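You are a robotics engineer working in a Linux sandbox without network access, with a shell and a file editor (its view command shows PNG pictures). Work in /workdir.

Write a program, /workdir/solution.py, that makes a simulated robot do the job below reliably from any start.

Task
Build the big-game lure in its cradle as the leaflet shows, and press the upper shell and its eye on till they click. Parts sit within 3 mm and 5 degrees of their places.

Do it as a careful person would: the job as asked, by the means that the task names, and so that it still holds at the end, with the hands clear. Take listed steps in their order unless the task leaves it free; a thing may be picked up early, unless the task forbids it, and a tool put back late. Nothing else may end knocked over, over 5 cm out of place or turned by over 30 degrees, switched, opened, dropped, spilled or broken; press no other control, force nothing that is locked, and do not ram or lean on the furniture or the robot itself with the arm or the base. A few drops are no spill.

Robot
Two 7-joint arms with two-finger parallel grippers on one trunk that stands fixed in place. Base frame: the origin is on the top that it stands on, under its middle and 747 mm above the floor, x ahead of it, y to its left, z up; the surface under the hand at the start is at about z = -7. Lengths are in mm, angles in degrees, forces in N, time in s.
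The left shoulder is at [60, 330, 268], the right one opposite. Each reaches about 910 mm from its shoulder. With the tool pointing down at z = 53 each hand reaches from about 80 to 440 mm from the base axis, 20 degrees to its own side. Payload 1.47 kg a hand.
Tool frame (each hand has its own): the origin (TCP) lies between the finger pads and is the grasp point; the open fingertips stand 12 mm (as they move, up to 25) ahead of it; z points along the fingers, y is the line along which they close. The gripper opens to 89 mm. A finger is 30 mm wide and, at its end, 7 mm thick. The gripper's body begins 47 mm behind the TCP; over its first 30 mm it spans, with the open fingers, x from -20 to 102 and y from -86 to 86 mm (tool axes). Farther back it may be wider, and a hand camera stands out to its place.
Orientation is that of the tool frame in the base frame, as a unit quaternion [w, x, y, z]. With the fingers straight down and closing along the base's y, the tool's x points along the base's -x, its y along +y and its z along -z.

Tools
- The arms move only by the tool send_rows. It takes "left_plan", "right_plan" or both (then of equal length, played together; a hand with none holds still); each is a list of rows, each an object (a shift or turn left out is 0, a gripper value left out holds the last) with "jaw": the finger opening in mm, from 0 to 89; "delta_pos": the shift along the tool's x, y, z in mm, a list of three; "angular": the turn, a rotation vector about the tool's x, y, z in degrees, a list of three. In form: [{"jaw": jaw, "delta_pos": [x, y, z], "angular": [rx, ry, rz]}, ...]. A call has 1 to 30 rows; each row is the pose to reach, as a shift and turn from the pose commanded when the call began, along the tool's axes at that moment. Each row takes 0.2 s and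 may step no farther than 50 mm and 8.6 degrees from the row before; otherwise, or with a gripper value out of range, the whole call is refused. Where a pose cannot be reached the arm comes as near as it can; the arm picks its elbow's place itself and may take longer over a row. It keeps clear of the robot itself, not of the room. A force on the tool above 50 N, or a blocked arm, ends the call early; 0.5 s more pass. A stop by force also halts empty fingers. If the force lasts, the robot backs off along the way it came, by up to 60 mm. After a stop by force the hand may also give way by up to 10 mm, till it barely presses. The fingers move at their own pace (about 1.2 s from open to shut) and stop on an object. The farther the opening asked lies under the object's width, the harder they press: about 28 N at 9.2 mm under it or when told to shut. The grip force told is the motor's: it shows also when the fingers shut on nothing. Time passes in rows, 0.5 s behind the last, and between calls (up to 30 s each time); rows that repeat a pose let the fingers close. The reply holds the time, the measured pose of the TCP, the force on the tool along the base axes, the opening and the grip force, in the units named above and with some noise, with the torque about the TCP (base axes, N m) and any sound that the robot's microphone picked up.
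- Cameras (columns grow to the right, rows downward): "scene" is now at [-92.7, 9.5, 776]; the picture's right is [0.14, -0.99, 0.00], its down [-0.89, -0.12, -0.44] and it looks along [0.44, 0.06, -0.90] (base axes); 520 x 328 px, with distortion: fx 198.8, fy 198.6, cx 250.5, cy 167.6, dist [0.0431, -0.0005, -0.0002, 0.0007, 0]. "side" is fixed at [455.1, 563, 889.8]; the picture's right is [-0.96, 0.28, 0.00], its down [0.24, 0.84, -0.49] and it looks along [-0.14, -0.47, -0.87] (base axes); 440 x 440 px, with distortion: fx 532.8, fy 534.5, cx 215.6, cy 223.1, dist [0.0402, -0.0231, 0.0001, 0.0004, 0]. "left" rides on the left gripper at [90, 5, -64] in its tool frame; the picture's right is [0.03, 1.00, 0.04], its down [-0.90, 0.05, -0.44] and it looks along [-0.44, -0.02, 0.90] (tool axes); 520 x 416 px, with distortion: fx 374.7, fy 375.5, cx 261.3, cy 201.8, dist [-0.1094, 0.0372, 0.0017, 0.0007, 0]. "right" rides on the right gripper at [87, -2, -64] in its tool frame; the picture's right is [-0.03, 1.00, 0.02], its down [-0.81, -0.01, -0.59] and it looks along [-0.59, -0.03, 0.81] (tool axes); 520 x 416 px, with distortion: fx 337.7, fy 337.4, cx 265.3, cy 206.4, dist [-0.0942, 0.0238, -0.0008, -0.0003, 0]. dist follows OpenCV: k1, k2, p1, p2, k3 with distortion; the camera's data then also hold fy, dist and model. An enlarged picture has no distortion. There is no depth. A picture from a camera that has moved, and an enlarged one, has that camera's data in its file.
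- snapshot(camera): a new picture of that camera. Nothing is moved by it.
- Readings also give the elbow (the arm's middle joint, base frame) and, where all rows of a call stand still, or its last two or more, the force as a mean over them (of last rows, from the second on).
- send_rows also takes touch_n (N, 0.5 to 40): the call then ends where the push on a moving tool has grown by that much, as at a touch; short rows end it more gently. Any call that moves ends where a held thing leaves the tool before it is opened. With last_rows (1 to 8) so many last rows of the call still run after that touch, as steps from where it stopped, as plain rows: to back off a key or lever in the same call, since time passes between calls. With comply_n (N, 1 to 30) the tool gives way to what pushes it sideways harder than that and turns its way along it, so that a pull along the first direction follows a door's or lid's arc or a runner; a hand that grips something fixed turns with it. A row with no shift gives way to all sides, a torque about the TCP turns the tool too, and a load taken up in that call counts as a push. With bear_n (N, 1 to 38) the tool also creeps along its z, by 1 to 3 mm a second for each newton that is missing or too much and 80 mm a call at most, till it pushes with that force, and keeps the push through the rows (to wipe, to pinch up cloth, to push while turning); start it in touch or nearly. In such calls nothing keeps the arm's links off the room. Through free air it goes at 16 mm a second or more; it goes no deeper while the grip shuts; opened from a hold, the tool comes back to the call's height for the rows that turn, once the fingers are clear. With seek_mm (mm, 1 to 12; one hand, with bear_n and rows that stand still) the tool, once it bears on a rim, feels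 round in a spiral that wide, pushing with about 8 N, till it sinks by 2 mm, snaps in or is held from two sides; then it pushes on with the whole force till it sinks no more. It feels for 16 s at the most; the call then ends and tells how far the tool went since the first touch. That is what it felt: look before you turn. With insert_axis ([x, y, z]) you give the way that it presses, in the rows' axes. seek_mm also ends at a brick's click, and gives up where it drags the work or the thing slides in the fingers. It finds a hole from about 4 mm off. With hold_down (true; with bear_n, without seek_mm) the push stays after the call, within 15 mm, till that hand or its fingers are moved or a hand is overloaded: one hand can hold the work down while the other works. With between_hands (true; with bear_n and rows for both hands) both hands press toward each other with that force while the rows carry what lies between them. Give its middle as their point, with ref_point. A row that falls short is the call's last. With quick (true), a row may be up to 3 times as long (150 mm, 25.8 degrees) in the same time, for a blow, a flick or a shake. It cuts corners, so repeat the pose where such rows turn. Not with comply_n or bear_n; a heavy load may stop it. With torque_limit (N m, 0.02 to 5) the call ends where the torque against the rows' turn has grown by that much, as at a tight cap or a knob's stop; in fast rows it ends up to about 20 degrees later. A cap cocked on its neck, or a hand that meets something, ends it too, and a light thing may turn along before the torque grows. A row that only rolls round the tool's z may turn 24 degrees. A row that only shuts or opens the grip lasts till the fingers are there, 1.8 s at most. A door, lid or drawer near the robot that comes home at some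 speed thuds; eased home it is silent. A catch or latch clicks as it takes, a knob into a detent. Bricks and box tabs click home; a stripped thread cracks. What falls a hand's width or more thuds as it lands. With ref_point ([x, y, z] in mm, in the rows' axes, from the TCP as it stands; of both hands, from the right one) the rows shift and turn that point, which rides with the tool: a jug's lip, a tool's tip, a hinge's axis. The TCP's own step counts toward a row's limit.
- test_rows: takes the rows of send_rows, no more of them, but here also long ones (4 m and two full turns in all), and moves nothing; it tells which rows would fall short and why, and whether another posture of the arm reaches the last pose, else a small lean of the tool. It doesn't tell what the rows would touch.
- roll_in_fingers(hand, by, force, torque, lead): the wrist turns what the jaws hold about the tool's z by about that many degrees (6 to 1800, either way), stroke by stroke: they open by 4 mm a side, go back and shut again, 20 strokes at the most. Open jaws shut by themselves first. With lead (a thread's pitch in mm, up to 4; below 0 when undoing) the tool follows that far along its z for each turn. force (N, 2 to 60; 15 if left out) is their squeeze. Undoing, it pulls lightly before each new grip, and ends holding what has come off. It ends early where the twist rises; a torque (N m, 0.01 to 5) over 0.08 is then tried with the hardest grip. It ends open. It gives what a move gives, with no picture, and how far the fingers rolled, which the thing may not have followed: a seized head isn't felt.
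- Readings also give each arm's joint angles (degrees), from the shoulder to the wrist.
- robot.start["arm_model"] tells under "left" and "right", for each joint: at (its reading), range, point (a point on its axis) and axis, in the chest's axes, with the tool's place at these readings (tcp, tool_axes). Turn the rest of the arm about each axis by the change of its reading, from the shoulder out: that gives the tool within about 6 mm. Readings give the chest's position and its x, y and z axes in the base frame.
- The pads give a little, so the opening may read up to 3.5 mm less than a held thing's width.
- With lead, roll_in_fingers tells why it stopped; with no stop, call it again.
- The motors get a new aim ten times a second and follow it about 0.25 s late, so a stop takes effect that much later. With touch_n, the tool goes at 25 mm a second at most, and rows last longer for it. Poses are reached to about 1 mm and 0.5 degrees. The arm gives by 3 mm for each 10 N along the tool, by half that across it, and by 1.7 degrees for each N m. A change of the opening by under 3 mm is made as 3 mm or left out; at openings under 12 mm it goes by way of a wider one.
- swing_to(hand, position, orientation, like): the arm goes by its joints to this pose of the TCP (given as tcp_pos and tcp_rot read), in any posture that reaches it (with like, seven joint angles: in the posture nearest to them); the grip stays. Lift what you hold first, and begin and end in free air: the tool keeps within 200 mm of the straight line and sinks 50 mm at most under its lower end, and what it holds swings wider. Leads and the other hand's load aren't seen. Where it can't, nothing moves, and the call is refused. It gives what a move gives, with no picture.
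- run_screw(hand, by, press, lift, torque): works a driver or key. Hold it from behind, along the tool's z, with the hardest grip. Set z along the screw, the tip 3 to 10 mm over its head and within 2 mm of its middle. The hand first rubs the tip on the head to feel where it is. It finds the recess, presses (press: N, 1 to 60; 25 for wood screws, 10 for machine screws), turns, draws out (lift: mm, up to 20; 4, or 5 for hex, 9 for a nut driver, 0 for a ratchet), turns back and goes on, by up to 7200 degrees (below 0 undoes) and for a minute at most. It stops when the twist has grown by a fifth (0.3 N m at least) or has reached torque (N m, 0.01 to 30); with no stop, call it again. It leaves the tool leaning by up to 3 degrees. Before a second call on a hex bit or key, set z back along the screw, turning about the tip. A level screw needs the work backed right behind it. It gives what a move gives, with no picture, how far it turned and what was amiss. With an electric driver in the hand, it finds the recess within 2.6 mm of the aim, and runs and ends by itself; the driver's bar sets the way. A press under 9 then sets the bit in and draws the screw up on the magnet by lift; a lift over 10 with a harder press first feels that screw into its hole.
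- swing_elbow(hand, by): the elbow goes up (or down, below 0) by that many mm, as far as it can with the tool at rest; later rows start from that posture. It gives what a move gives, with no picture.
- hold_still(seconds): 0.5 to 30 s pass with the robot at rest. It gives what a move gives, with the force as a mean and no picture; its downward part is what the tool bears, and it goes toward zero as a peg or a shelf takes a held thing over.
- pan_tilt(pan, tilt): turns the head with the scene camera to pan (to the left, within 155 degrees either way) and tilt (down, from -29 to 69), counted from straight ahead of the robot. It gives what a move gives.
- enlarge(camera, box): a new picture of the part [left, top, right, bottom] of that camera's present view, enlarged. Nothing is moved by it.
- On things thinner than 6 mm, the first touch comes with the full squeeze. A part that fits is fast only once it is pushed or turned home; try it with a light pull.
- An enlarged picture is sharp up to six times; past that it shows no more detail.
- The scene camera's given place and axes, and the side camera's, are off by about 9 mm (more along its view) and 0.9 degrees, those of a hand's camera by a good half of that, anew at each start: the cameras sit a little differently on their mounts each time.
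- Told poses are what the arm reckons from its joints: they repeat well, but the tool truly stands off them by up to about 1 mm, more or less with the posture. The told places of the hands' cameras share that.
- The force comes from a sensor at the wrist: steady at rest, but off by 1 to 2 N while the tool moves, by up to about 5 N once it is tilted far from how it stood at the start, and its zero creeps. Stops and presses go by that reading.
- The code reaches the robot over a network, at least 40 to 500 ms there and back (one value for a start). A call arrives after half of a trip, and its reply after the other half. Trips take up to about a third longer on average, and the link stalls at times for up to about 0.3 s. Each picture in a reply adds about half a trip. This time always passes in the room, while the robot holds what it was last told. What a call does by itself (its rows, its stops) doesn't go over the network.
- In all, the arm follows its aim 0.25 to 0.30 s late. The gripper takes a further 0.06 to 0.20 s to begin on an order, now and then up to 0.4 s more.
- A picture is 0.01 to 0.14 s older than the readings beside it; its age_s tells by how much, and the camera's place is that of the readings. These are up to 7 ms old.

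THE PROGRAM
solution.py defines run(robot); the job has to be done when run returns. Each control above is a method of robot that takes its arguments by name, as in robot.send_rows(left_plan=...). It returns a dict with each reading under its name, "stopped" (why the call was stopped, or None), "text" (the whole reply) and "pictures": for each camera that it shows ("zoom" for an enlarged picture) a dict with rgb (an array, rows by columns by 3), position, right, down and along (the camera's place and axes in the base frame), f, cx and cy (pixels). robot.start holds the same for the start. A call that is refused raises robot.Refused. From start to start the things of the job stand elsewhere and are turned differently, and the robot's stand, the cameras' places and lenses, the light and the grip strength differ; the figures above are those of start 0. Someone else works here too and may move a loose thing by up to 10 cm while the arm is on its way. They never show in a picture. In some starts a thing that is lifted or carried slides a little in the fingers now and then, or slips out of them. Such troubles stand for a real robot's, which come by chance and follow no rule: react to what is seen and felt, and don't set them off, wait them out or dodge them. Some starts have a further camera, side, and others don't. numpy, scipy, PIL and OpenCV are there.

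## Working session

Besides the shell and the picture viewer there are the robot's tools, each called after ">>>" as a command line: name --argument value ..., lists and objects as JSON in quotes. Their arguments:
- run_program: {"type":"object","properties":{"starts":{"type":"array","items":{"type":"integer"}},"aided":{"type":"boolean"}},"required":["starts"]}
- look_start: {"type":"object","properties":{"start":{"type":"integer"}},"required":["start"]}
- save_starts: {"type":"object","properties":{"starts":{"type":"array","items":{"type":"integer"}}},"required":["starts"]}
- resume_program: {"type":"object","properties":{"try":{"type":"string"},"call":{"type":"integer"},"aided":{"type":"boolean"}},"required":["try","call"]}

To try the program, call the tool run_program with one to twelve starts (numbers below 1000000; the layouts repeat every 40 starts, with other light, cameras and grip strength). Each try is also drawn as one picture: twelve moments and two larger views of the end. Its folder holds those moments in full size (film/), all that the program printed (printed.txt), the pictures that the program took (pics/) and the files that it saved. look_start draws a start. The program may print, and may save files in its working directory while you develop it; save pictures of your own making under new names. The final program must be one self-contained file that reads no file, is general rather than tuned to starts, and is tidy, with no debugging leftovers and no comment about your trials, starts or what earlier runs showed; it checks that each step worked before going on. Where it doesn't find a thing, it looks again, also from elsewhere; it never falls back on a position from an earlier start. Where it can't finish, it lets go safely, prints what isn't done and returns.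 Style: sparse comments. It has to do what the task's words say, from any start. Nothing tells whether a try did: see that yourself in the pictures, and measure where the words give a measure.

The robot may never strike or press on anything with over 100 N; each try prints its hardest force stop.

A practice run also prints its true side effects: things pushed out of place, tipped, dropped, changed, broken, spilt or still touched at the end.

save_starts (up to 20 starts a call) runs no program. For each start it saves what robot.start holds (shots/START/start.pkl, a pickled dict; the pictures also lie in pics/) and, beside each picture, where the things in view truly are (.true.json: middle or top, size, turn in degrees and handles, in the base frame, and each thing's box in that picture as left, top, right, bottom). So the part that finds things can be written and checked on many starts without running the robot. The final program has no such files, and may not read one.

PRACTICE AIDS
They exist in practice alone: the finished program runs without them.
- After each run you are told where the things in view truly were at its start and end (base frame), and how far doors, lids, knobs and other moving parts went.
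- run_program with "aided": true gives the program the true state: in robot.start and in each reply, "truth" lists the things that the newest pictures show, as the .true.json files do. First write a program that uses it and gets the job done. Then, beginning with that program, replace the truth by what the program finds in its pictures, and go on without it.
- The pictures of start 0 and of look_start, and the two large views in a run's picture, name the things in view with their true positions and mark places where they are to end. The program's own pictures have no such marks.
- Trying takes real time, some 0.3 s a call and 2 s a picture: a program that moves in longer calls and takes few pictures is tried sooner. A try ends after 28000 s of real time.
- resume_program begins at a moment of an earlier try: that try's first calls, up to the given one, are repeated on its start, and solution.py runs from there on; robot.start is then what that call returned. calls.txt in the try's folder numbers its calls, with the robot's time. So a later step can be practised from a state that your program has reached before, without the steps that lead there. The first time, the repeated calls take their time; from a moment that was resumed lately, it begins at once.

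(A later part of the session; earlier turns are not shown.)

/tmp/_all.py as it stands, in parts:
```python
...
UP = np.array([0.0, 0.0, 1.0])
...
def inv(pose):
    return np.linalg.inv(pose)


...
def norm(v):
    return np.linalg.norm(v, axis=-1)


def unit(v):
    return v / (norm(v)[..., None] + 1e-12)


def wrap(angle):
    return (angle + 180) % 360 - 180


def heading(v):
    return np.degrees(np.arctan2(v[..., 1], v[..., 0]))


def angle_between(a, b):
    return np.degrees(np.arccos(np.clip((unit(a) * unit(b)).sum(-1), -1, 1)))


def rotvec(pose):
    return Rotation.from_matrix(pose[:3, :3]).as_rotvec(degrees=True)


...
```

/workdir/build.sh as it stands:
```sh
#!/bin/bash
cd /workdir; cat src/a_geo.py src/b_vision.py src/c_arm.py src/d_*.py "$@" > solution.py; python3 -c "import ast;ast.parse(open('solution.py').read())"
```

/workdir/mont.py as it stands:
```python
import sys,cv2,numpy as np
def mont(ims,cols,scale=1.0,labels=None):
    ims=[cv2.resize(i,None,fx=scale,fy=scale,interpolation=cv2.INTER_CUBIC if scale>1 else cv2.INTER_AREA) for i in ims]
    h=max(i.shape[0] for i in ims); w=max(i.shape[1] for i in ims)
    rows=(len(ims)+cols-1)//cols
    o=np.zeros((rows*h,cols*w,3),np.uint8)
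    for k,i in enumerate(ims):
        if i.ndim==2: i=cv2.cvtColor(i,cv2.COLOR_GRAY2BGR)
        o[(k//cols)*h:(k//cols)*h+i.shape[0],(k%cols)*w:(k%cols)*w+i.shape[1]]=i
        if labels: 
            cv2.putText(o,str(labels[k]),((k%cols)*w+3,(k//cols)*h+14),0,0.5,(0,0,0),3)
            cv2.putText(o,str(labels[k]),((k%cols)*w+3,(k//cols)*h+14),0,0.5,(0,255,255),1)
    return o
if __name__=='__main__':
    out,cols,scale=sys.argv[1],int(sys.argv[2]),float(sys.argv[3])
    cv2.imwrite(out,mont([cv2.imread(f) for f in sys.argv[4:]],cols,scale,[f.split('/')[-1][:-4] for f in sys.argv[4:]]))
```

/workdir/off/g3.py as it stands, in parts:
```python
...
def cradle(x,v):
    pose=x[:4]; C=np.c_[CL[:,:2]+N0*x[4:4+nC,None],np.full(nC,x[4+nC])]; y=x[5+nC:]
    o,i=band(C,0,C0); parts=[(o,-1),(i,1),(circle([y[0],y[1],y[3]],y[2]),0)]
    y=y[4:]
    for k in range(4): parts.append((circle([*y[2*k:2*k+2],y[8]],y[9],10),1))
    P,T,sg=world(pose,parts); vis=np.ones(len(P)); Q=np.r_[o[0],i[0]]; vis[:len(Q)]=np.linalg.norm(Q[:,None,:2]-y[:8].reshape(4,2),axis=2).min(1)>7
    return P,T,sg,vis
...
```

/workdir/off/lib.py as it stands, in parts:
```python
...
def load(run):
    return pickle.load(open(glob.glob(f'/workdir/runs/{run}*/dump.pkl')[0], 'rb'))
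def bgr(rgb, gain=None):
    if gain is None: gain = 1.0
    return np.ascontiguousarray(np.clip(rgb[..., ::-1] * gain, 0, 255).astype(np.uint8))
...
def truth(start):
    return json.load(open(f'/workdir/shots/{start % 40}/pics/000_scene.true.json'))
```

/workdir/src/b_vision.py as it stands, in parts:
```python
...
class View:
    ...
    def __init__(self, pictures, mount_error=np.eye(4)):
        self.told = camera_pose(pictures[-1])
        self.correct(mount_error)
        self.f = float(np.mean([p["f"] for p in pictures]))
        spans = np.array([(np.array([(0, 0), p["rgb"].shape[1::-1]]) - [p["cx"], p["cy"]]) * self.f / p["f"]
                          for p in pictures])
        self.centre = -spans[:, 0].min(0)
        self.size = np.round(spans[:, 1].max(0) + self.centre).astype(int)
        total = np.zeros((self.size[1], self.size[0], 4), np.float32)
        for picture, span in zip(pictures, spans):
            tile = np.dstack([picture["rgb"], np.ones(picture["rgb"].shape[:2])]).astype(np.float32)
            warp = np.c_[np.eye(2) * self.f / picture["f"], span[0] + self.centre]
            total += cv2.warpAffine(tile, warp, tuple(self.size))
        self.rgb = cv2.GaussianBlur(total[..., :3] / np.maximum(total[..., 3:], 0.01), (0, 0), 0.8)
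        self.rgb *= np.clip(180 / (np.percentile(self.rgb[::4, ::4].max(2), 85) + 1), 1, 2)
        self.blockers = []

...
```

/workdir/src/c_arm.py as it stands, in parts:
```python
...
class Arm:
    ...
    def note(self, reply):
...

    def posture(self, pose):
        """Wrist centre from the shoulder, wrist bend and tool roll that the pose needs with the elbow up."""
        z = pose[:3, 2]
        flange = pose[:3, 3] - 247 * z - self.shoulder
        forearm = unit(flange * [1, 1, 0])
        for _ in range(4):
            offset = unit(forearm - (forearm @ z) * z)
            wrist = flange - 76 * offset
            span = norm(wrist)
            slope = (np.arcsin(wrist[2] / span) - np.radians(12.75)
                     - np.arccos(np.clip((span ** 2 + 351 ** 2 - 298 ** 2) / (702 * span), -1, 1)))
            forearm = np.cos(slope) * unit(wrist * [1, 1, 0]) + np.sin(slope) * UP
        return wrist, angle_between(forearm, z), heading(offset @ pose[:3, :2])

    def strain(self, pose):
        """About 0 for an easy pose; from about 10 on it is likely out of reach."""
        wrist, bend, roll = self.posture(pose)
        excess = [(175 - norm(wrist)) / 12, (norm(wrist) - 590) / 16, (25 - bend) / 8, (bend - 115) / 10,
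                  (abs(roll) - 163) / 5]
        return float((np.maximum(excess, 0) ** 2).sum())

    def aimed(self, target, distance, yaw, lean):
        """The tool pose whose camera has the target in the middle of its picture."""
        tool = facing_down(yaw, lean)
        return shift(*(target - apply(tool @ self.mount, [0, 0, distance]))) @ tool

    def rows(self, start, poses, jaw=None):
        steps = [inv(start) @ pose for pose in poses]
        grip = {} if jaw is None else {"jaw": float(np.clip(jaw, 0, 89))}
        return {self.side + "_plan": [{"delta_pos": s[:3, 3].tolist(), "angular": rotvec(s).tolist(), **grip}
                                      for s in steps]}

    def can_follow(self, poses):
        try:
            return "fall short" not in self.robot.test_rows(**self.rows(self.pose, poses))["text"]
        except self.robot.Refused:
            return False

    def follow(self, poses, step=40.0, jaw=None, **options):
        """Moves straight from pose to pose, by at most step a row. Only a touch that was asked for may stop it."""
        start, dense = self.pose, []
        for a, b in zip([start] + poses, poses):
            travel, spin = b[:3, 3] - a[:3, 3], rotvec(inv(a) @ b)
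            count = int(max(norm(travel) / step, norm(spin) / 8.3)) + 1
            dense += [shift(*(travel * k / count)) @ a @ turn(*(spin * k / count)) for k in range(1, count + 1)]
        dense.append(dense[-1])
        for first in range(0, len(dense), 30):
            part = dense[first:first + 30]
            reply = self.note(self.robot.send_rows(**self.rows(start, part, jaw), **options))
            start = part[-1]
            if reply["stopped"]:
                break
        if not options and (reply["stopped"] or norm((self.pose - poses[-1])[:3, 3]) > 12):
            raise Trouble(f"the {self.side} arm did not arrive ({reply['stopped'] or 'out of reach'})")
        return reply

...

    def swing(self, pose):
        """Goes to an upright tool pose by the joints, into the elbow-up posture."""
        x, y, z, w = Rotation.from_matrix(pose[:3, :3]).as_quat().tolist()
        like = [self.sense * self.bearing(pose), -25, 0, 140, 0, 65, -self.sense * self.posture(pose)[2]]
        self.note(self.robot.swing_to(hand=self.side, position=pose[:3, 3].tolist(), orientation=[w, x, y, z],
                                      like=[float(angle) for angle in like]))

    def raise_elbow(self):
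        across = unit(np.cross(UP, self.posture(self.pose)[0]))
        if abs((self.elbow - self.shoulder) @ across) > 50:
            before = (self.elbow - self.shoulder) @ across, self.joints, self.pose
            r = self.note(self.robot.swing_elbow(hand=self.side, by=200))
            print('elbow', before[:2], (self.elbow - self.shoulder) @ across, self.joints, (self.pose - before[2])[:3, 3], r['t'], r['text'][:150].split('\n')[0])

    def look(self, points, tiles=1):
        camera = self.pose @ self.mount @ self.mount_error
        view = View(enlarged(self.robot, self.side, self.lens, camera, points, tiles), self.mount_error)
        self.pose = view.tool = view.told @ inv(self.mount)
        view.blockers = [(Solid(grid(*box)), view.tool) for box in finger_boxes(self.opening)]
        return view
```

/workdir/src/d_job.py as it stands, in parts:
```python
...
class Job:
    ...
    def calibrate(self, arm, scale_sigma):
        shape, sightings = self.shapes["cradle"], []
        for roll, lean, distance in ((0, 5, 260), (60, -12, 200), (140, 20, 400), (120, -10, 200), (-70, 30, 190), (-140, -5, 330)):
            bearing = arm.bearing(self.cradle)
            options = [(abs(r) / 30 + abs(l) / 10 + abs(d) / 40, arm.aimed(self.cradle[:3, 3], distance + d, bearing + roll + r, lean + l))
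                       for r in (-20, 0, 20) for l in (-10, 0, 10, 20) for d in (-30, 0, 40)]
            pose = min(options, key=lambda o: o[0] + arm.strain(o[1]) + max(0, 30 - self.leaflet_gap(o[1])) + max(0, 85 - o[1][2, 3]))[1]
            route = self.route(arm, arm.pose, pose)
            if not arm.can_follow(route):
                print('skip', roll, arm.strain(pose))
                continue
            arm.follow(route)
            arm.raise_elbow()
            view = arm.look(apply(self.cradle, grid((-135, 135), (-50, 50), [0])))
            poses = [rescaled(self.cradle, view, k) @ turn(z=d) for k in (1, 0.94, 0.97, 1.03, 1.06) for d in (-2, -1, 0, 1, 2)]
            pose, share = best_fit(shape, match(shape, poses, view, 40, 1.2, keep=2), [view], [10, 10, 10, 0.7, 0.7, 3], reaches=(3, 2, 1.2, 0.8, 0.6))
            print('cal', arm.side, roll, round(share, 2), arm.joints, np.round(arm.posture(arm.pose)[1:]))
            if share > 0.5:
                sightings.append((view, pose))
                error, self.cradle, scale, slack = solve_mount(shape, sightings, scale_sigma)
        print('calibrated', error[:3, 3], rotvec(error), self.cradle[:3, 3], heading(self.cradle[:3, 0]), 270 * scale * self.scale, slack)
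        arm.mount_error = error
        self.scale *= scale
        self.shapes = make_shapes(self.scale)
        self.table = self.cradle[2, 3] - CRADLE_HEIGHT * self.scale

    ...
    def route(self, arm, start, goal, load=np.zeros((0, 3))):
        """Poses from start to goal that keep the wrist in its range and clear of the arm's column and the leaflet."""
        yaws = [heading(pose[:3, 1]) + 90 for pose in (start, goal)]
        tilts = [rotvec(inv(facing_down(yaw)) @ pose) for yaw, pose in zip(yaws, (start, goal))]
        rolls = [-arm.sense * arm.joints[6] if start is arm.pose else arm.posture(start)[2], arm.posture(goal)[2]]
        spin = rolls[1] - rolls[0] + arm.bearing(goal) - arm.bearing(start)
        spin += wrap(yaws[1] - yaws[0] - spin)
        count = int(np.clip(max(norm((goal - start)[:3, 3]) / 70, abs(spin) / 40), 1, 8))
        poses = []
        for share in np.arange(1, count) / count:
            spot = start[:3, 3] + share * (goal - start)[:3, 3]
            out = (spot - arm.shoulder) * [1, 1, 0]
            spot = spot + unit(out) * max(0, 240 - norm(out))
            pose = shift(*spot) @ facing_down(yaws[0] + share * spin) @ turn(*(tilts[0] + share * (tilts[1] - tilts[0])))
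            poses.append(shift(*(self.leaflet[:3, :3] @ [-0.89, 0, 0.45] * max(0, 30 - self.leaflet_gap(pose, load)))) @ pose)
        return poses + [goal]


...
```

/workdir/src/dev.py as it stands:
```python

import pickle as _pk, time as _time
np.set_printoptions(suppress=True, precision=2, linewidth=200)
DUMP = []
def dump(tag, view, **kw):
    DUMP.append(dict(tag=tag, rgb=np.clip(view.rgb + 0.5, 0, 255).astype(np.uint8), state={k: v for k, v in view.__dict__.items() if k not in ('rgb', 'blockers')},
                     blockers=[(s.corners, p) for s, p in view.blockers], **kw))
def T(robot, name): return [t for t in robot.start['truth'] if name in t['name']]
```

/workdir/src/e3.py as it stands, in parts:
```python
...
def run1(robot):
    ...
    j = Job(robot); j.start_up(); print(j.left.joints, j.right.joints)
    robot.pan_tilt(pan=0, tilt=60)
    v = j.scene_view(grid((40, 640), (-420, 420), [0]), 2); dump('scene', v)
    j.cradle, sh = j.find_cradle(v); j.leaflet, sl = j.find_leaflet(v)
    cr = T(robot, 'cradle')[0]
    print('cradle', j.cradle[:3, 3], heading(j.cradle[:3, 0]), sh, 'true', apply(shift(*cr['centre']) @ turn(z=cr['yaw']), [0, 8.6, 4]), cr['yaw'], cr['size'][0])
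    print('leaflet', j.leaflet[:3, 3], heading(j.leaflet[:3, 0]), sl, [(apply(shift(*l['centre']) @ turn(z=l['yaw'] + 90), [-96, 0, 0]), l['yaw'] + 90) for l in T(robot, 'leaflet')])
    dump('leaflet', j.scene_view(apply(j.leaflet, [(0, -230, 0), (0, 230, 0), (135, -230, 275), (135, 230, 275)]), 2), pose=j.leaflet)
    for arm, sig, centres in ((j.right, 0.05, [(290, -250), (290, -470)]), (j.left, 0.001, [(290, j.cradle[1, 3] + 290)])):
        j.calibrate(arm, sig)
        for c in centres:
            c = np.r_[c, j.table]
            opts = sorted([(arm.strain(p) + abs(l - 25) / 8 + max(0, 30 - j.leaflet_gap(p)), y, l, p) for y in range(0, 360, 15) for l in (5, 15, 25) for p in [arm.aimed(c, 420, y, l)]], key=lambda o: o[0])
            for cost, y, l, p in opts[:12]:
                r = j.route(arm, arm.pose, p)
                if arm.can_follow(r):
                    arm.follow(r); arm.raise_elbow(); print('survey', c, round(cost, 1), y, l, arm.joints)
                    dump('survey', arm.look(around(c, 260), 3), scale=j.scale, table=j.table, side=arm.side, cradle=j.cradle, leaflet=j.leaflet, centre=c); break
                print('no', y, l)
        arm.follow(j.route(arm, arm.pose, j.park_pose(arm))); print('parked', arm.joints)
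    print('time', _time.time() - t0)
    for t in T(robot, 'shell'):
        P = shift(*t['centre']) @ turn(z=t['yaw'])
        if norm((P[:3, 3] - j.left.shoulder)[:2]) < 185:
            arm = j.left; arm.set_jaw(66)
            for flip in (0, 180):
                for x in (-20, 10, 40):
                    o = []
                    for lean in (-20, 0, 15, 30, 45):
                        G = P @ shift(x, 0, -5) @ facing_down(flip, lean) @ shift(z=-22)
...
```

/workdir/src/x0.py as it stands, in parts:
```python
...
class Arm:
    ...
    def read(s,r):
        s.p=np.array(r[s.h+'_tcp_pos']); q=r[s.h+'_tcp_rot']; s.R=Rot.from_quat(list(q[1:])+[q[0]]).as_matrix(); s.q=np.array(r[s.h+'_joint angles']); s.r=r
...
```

```bash
cd /workdir && cat > /tmp/a.py <<'E'
exec(open('/workdir/off/lib.py').read())
o=[]
for s in range(40):
    c=[t for t in truth(s)['things'] if 'cradle' in t['name']][0]['centre']; o.append((c[1], s))
print(sorted(o)[:8])
ims=[]
for y,s in sorted(o)[:4]:
    st = pickle.load(open(f'shots/{s}/start.pkl', 'rb'))
    ims.append(bgr(st['pictures']['scene']['rgb']))
    ims.append(bgr(st['pictures']['side']['rgb']) if 'side' in st['pictures'] else np.zeros((10,10,3),np.uint8))
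cv2.imwrite('v/a.png', mont(ims, 4))
ims=[]
for r in ('008_start22','008_start35'):
    ims += [bgr(d['rgb']) for d in load(r) if d['tag']=='survey']
cv2.imwrite('v/b.png', mont(ims, 3, 0.42))
st = pickle.load(open(f'shots/0/start.pkl', 'rb')); print(st['arm_model']['right'])
E
python3 /tmp/a.py; grep -n test_rows runs/008_start35/calls.txt | sed -n 5,6p | cut -c1-900
```

```text
[(-244.0, 25), (-196.0, 4), (-191.0, 19), (-155.0, 7), (-112.0, 32), (-97.0, 14), (-94.0, 31), (-82.0, 3)]
{'at': [-55.47, -36.13, 21.85, 127.78, 12.79, 86.41, 141.86], 'range': [[-175.0, 175.0], [-116.0, 118.0], [-175.0, 175.0], [-3.0, 181.0], [-175.0, 175.0], [-95.0, 178.0], [-175.0, 175.0]], 'point': [[60.0, -330.0, 0.0], [60.0, -330.0, 0.0], [-37.9, -187.7, 236.7], [0.5, -209.0, 265.4], [282.9, -410.6, 319.5], [282.9, -410.6, 319.5], [342.6, -457.6, 222.6]], 'axis': [[0.0, 0.0, 1.0], [0.8238, 0.5668, 0.0], [-0.3342, 0.4857, 0.8077], [0.5943, 0.7737, -0.2194], [0.7829, -0.619, -0.0623], [0.6203, 0.7844, 0.0016], [0.0013, 0.001, -1.0]], 'slides': [False, False, False, False, False, False, False], 'tcp': [342.8, -457.5, 72.8], 'tool_axes': [[-1.0, 0.0034, -0.0013], [0.0034, 1.0, 0.001], [0.0013, 0.001, -1.0]]}
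29:29 33.9 s test_rows
30:30 34.0 s test_rows
```

View /workdir/v/a.png

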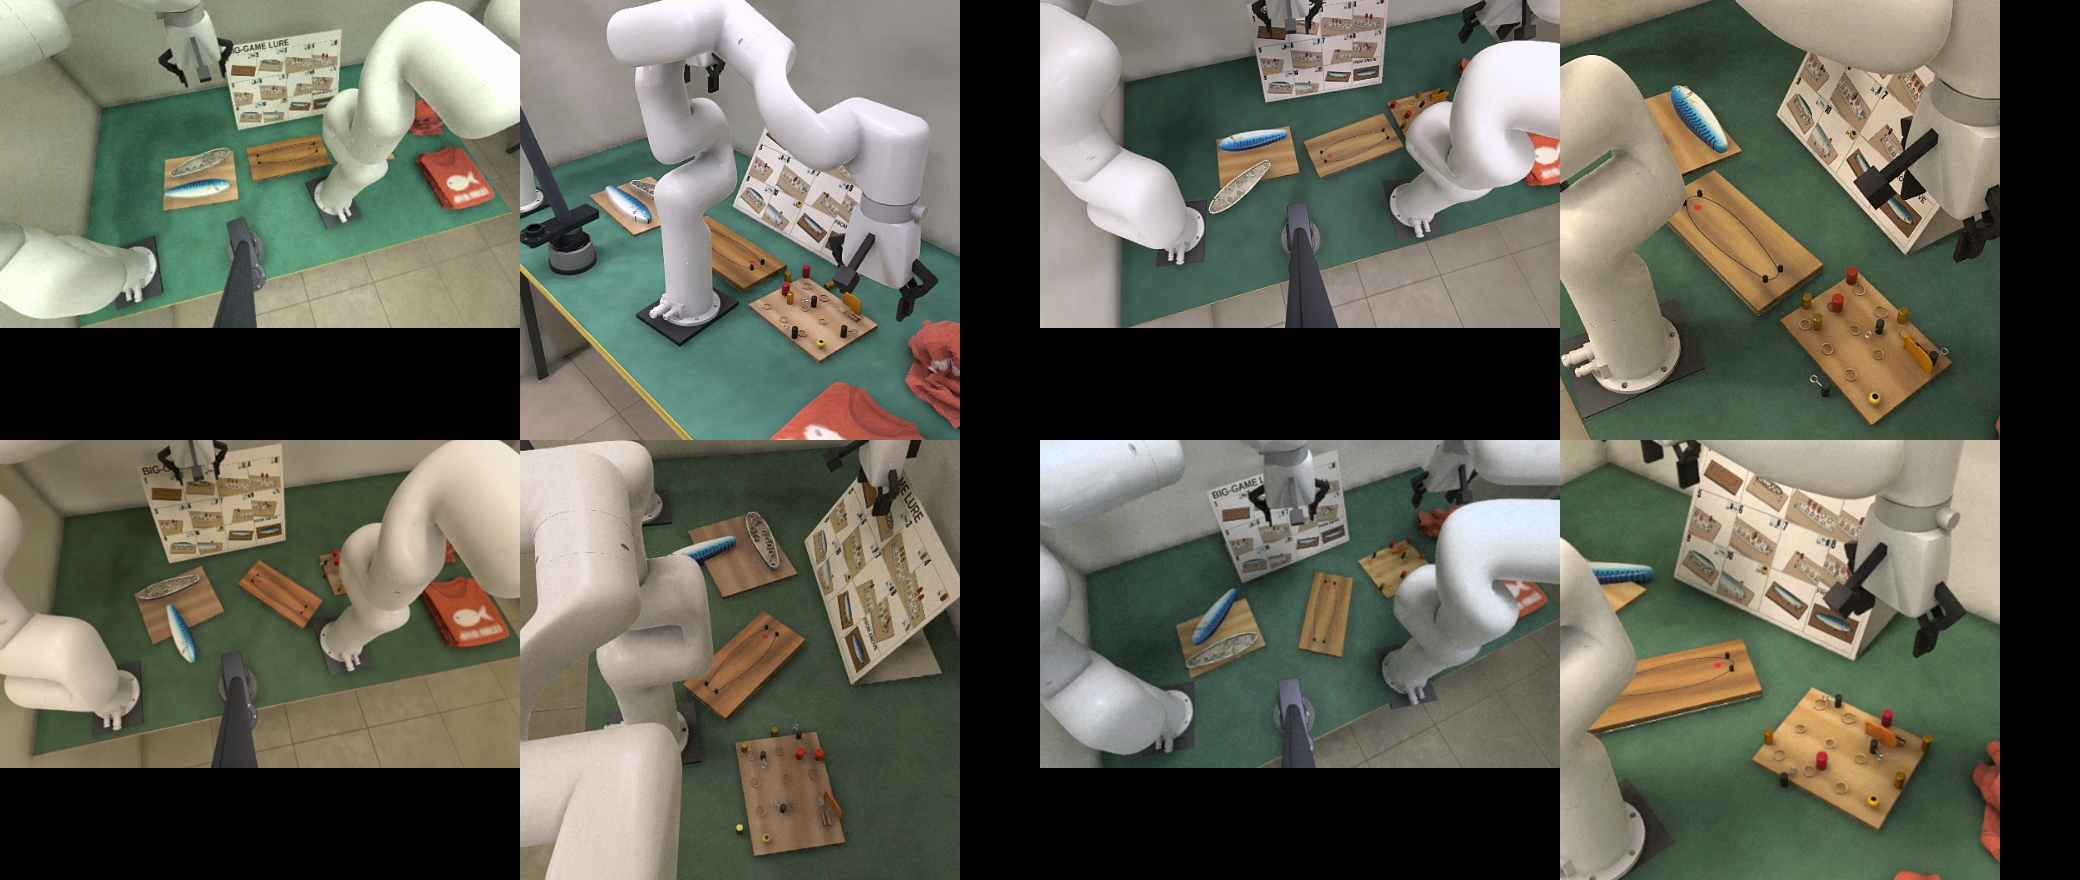

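View /workdir/v/b.png

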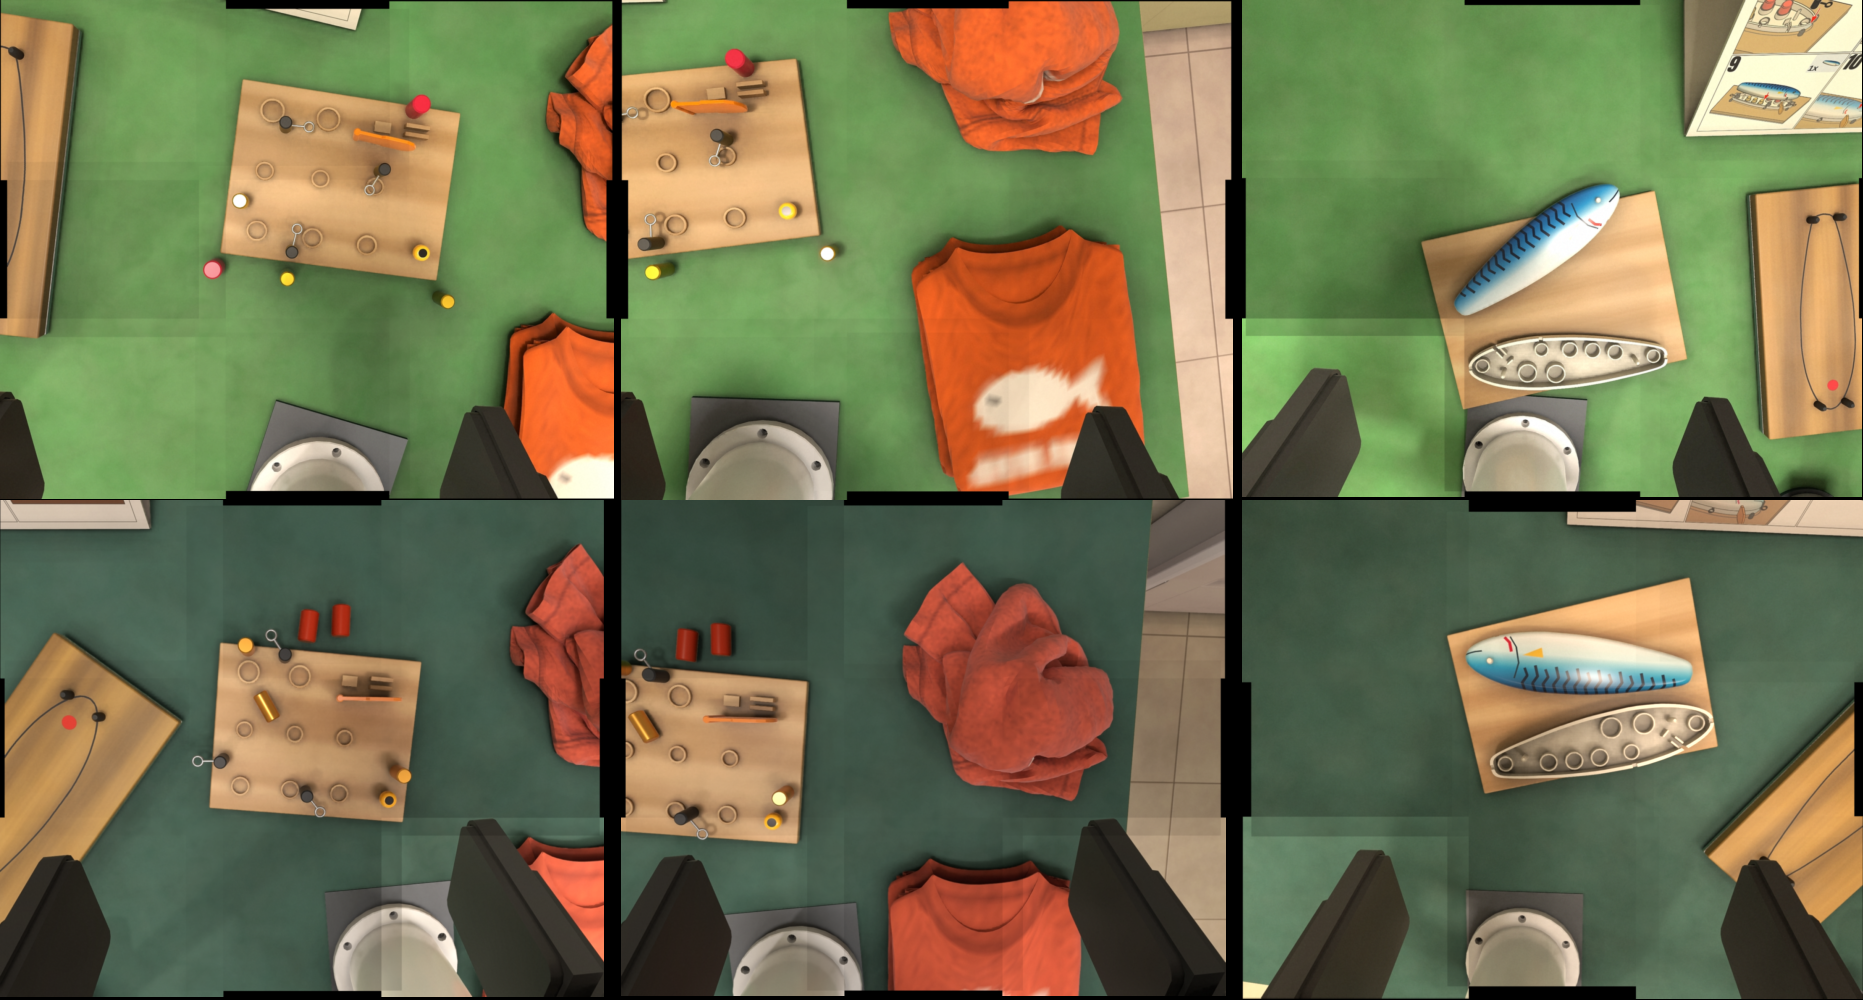

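```bash
cd /workdir && python3 - <<'E'
s=open('src/b_vision.py').read()
s=s.replace("""            total += cv2.warpAffine(tile, warp, tuple(self.size))
""","""            tile = cv2.warpAffine(tile, warp, tuple(self.size))
            shared = (tile[..., 3] > 0.99) & (total[..., 3] > 0.99)
            if shared.sum() > 100:
                before = total[shared][:, :3].sum(1) / total[shared][:, 3]
                tile[..., :3] *= np.median((before + 1) / (tile[shared][:, :3].sum(1) + 1))
            total += tile
""").replace("np.clip(180 / (np.percentile(self.rgb[::4, ::4].max(2), 85) + 1), 1, 2)","np.clip(180 / (np.percentile(self.rgb[::4, ::4].max(2), 88) + 1), 0.8, 2)")
open('src/b_vision.py','w').write(s)

s=open('src/c_arm.py').read()
a=s.index("    def posture"); b=s.index("    def aimed")
s=s[:a]+'''    def posture(self, pose):
        """Wrist centre from the shoulder, forearm twist, wrist bend and tool roll for the pose, with the elbow up."""
        z = pose[:3, 2]
        flange = pose[:3, 3] - 247 * z - self.shoulder
        forearm = unit(flange * [1, 1, 0])
        for _ in range(4):
            offset = unit(forearm - (forearm @ z) * z)
            wrist = flange - 76 * offset
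            span, out = norm(wrist), unit(wrist * [1, 1, 0])
            slope = (np.arcsin(wrist[2] / span) - np.radians(12.75)
                     - np.arccos(np.clip((span ** 2 + 351 ** 2 - 298 ** 2) / (702 * span), -1, 1)))
            forearm = np.cos(slope) * out + np.sin(slope) * UP
        twist = np.degrees(np.arctan2(z[1] * out[0] - z[0] * out[1], z @ (np.sin(slope) * out - np.cos(slope) * UP)))
        return wrist, twist, angle_between(forearm, z), heading(offset @ pose[:3, :2])

    def strain(self, pose):
        """About 0 for an easy pose; from about 20 on it is likely out of reach."""
        wrist, twist, bend, roll = self.posture(pose)
        excess = [(175 - norm(wrist)) / 12, (norm(wrist) - 590) / 12, (25 - bend) / 8, (bend - 115) / 10,
                  (abs(roll) - 155) / 5, (abs(twist) - 100) / 20]
        return float((np.maximum(excess, 0) ** 2).sum())

'''+s[b:]
a=s.index("    def rows"); b=s.index("    def follow")
s=s[:a]+'''    def rows(self, start, poses, jaw=None):
        rows, spin = [], np.zeros(3)
        for pose in poses:
            step = inv(start) @ pose
            short = rotvec(step)
            spin = min(short, short - 360 * unit(short), key=lambda way: norm(way - spin))
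            rows.append({"delta_pos": step[:3, 3].tolist(), "angular": spin.tolist()})
            if jaw is not None:
                rows[-1]["jaw"] = float(np.clip(jaw, 0, 89))
        return {self.side + "_plan": rows}

    def can_follow(self, poses):
        try:
            text = self.robot.test_rows(**self.rows(self.pose, poses))["text"]
            if "fall short" in text: print('TEST', len(poses), text[:260])
            return "fall short" not in text
        except self.robot.Refused as e:
            print('REFUSED', e)
            return False

'''+s[b:]
s=s.replace("range(0, len(dense), 30)","range(0, len(dense), 21)").replace("first + 30","first + 21")
a=s.index("    def swing"); b=s.index("    def look")
s=s[:a]+'''    def swing(self, pose):
        """Goes to the pose by the joints, into the elbow-up posture."""
        x, y, z, w = Rotation.from_matrix(pose[:3, :3]).as_quat().tolist()
        wrist, twist, bend, roll = self.posture(pose)
        like = np.array([heading(wrist), -25, 0, 140, twist, bend, -roll])
        like[::2] *= self.sense
        r = self.note(self.robot.swing_to(hand=self.side, position=pose[:3, 3].tolist(), orientation=[w, x, y, z],
                                      like=like.tolist()))
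        print('swung', like.round(), self.joints.round(), r['t'])

    def raise_elbow(self):
        across = unit(np.cross(UP, self.posture(self.pose)[0]))
        if abs((self.elbow - self.shoulder) @ across) > 50:
            print('elbow', self.joints.round(), self.robot.hold_still(seconds=0.5)['t'])
            self.swing(self.pose)

'''+s[b:]
open('src/c_arm.py','w').write(s)
s=open('src/d_job.py').read()
s=s.replace("arm.posture(start)[2], arm.posture(goal)[2]","arm.posture(start)[3], arm.posture(goal)[3]")
s=s.replace("            print('cal', arm.side, roll, round(share, 2), arm.joints, np.round(arm.posture(arm.pose)[1:]))\n","            if share < 0.85: print('cal', arm.side, roll, round(share, 2))\n")
open('src/d_job.py','w').write(s)
s=open('src/e3.py').read()
s=s[:s.index("    for t in T(robot, 'shell'):")]
s=s.replace("[(290, -250), (290, -470)]","[(300, j.cradle[1, 3] - 280)]").replace("abs(l - 25) / 8","abs(l) / 8 + abs(wrap(y)) / 60").replace("for l in (5, 15, 25)","for l in (0, 10, 20)").replace("arm.aimed(c, 420","arm.aimed(c, 390").replace("j.cradle[1, 3] + 290)]","j.cradle[1, 3] + 280)]")
open('src/e3.py','w').write(s)
E
cat >> src/dev.py <<'E'
import builtins as _b
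_LOG = open('log.txt', 'w')
def print(*a, **k):
    _b.print(*a, **k, file=_LOG, flush=True)
def say(*a): _b.print(*a); print(*a)
E
./build.sh src/dev.py src/e3.py
```

```text
(no output)
```

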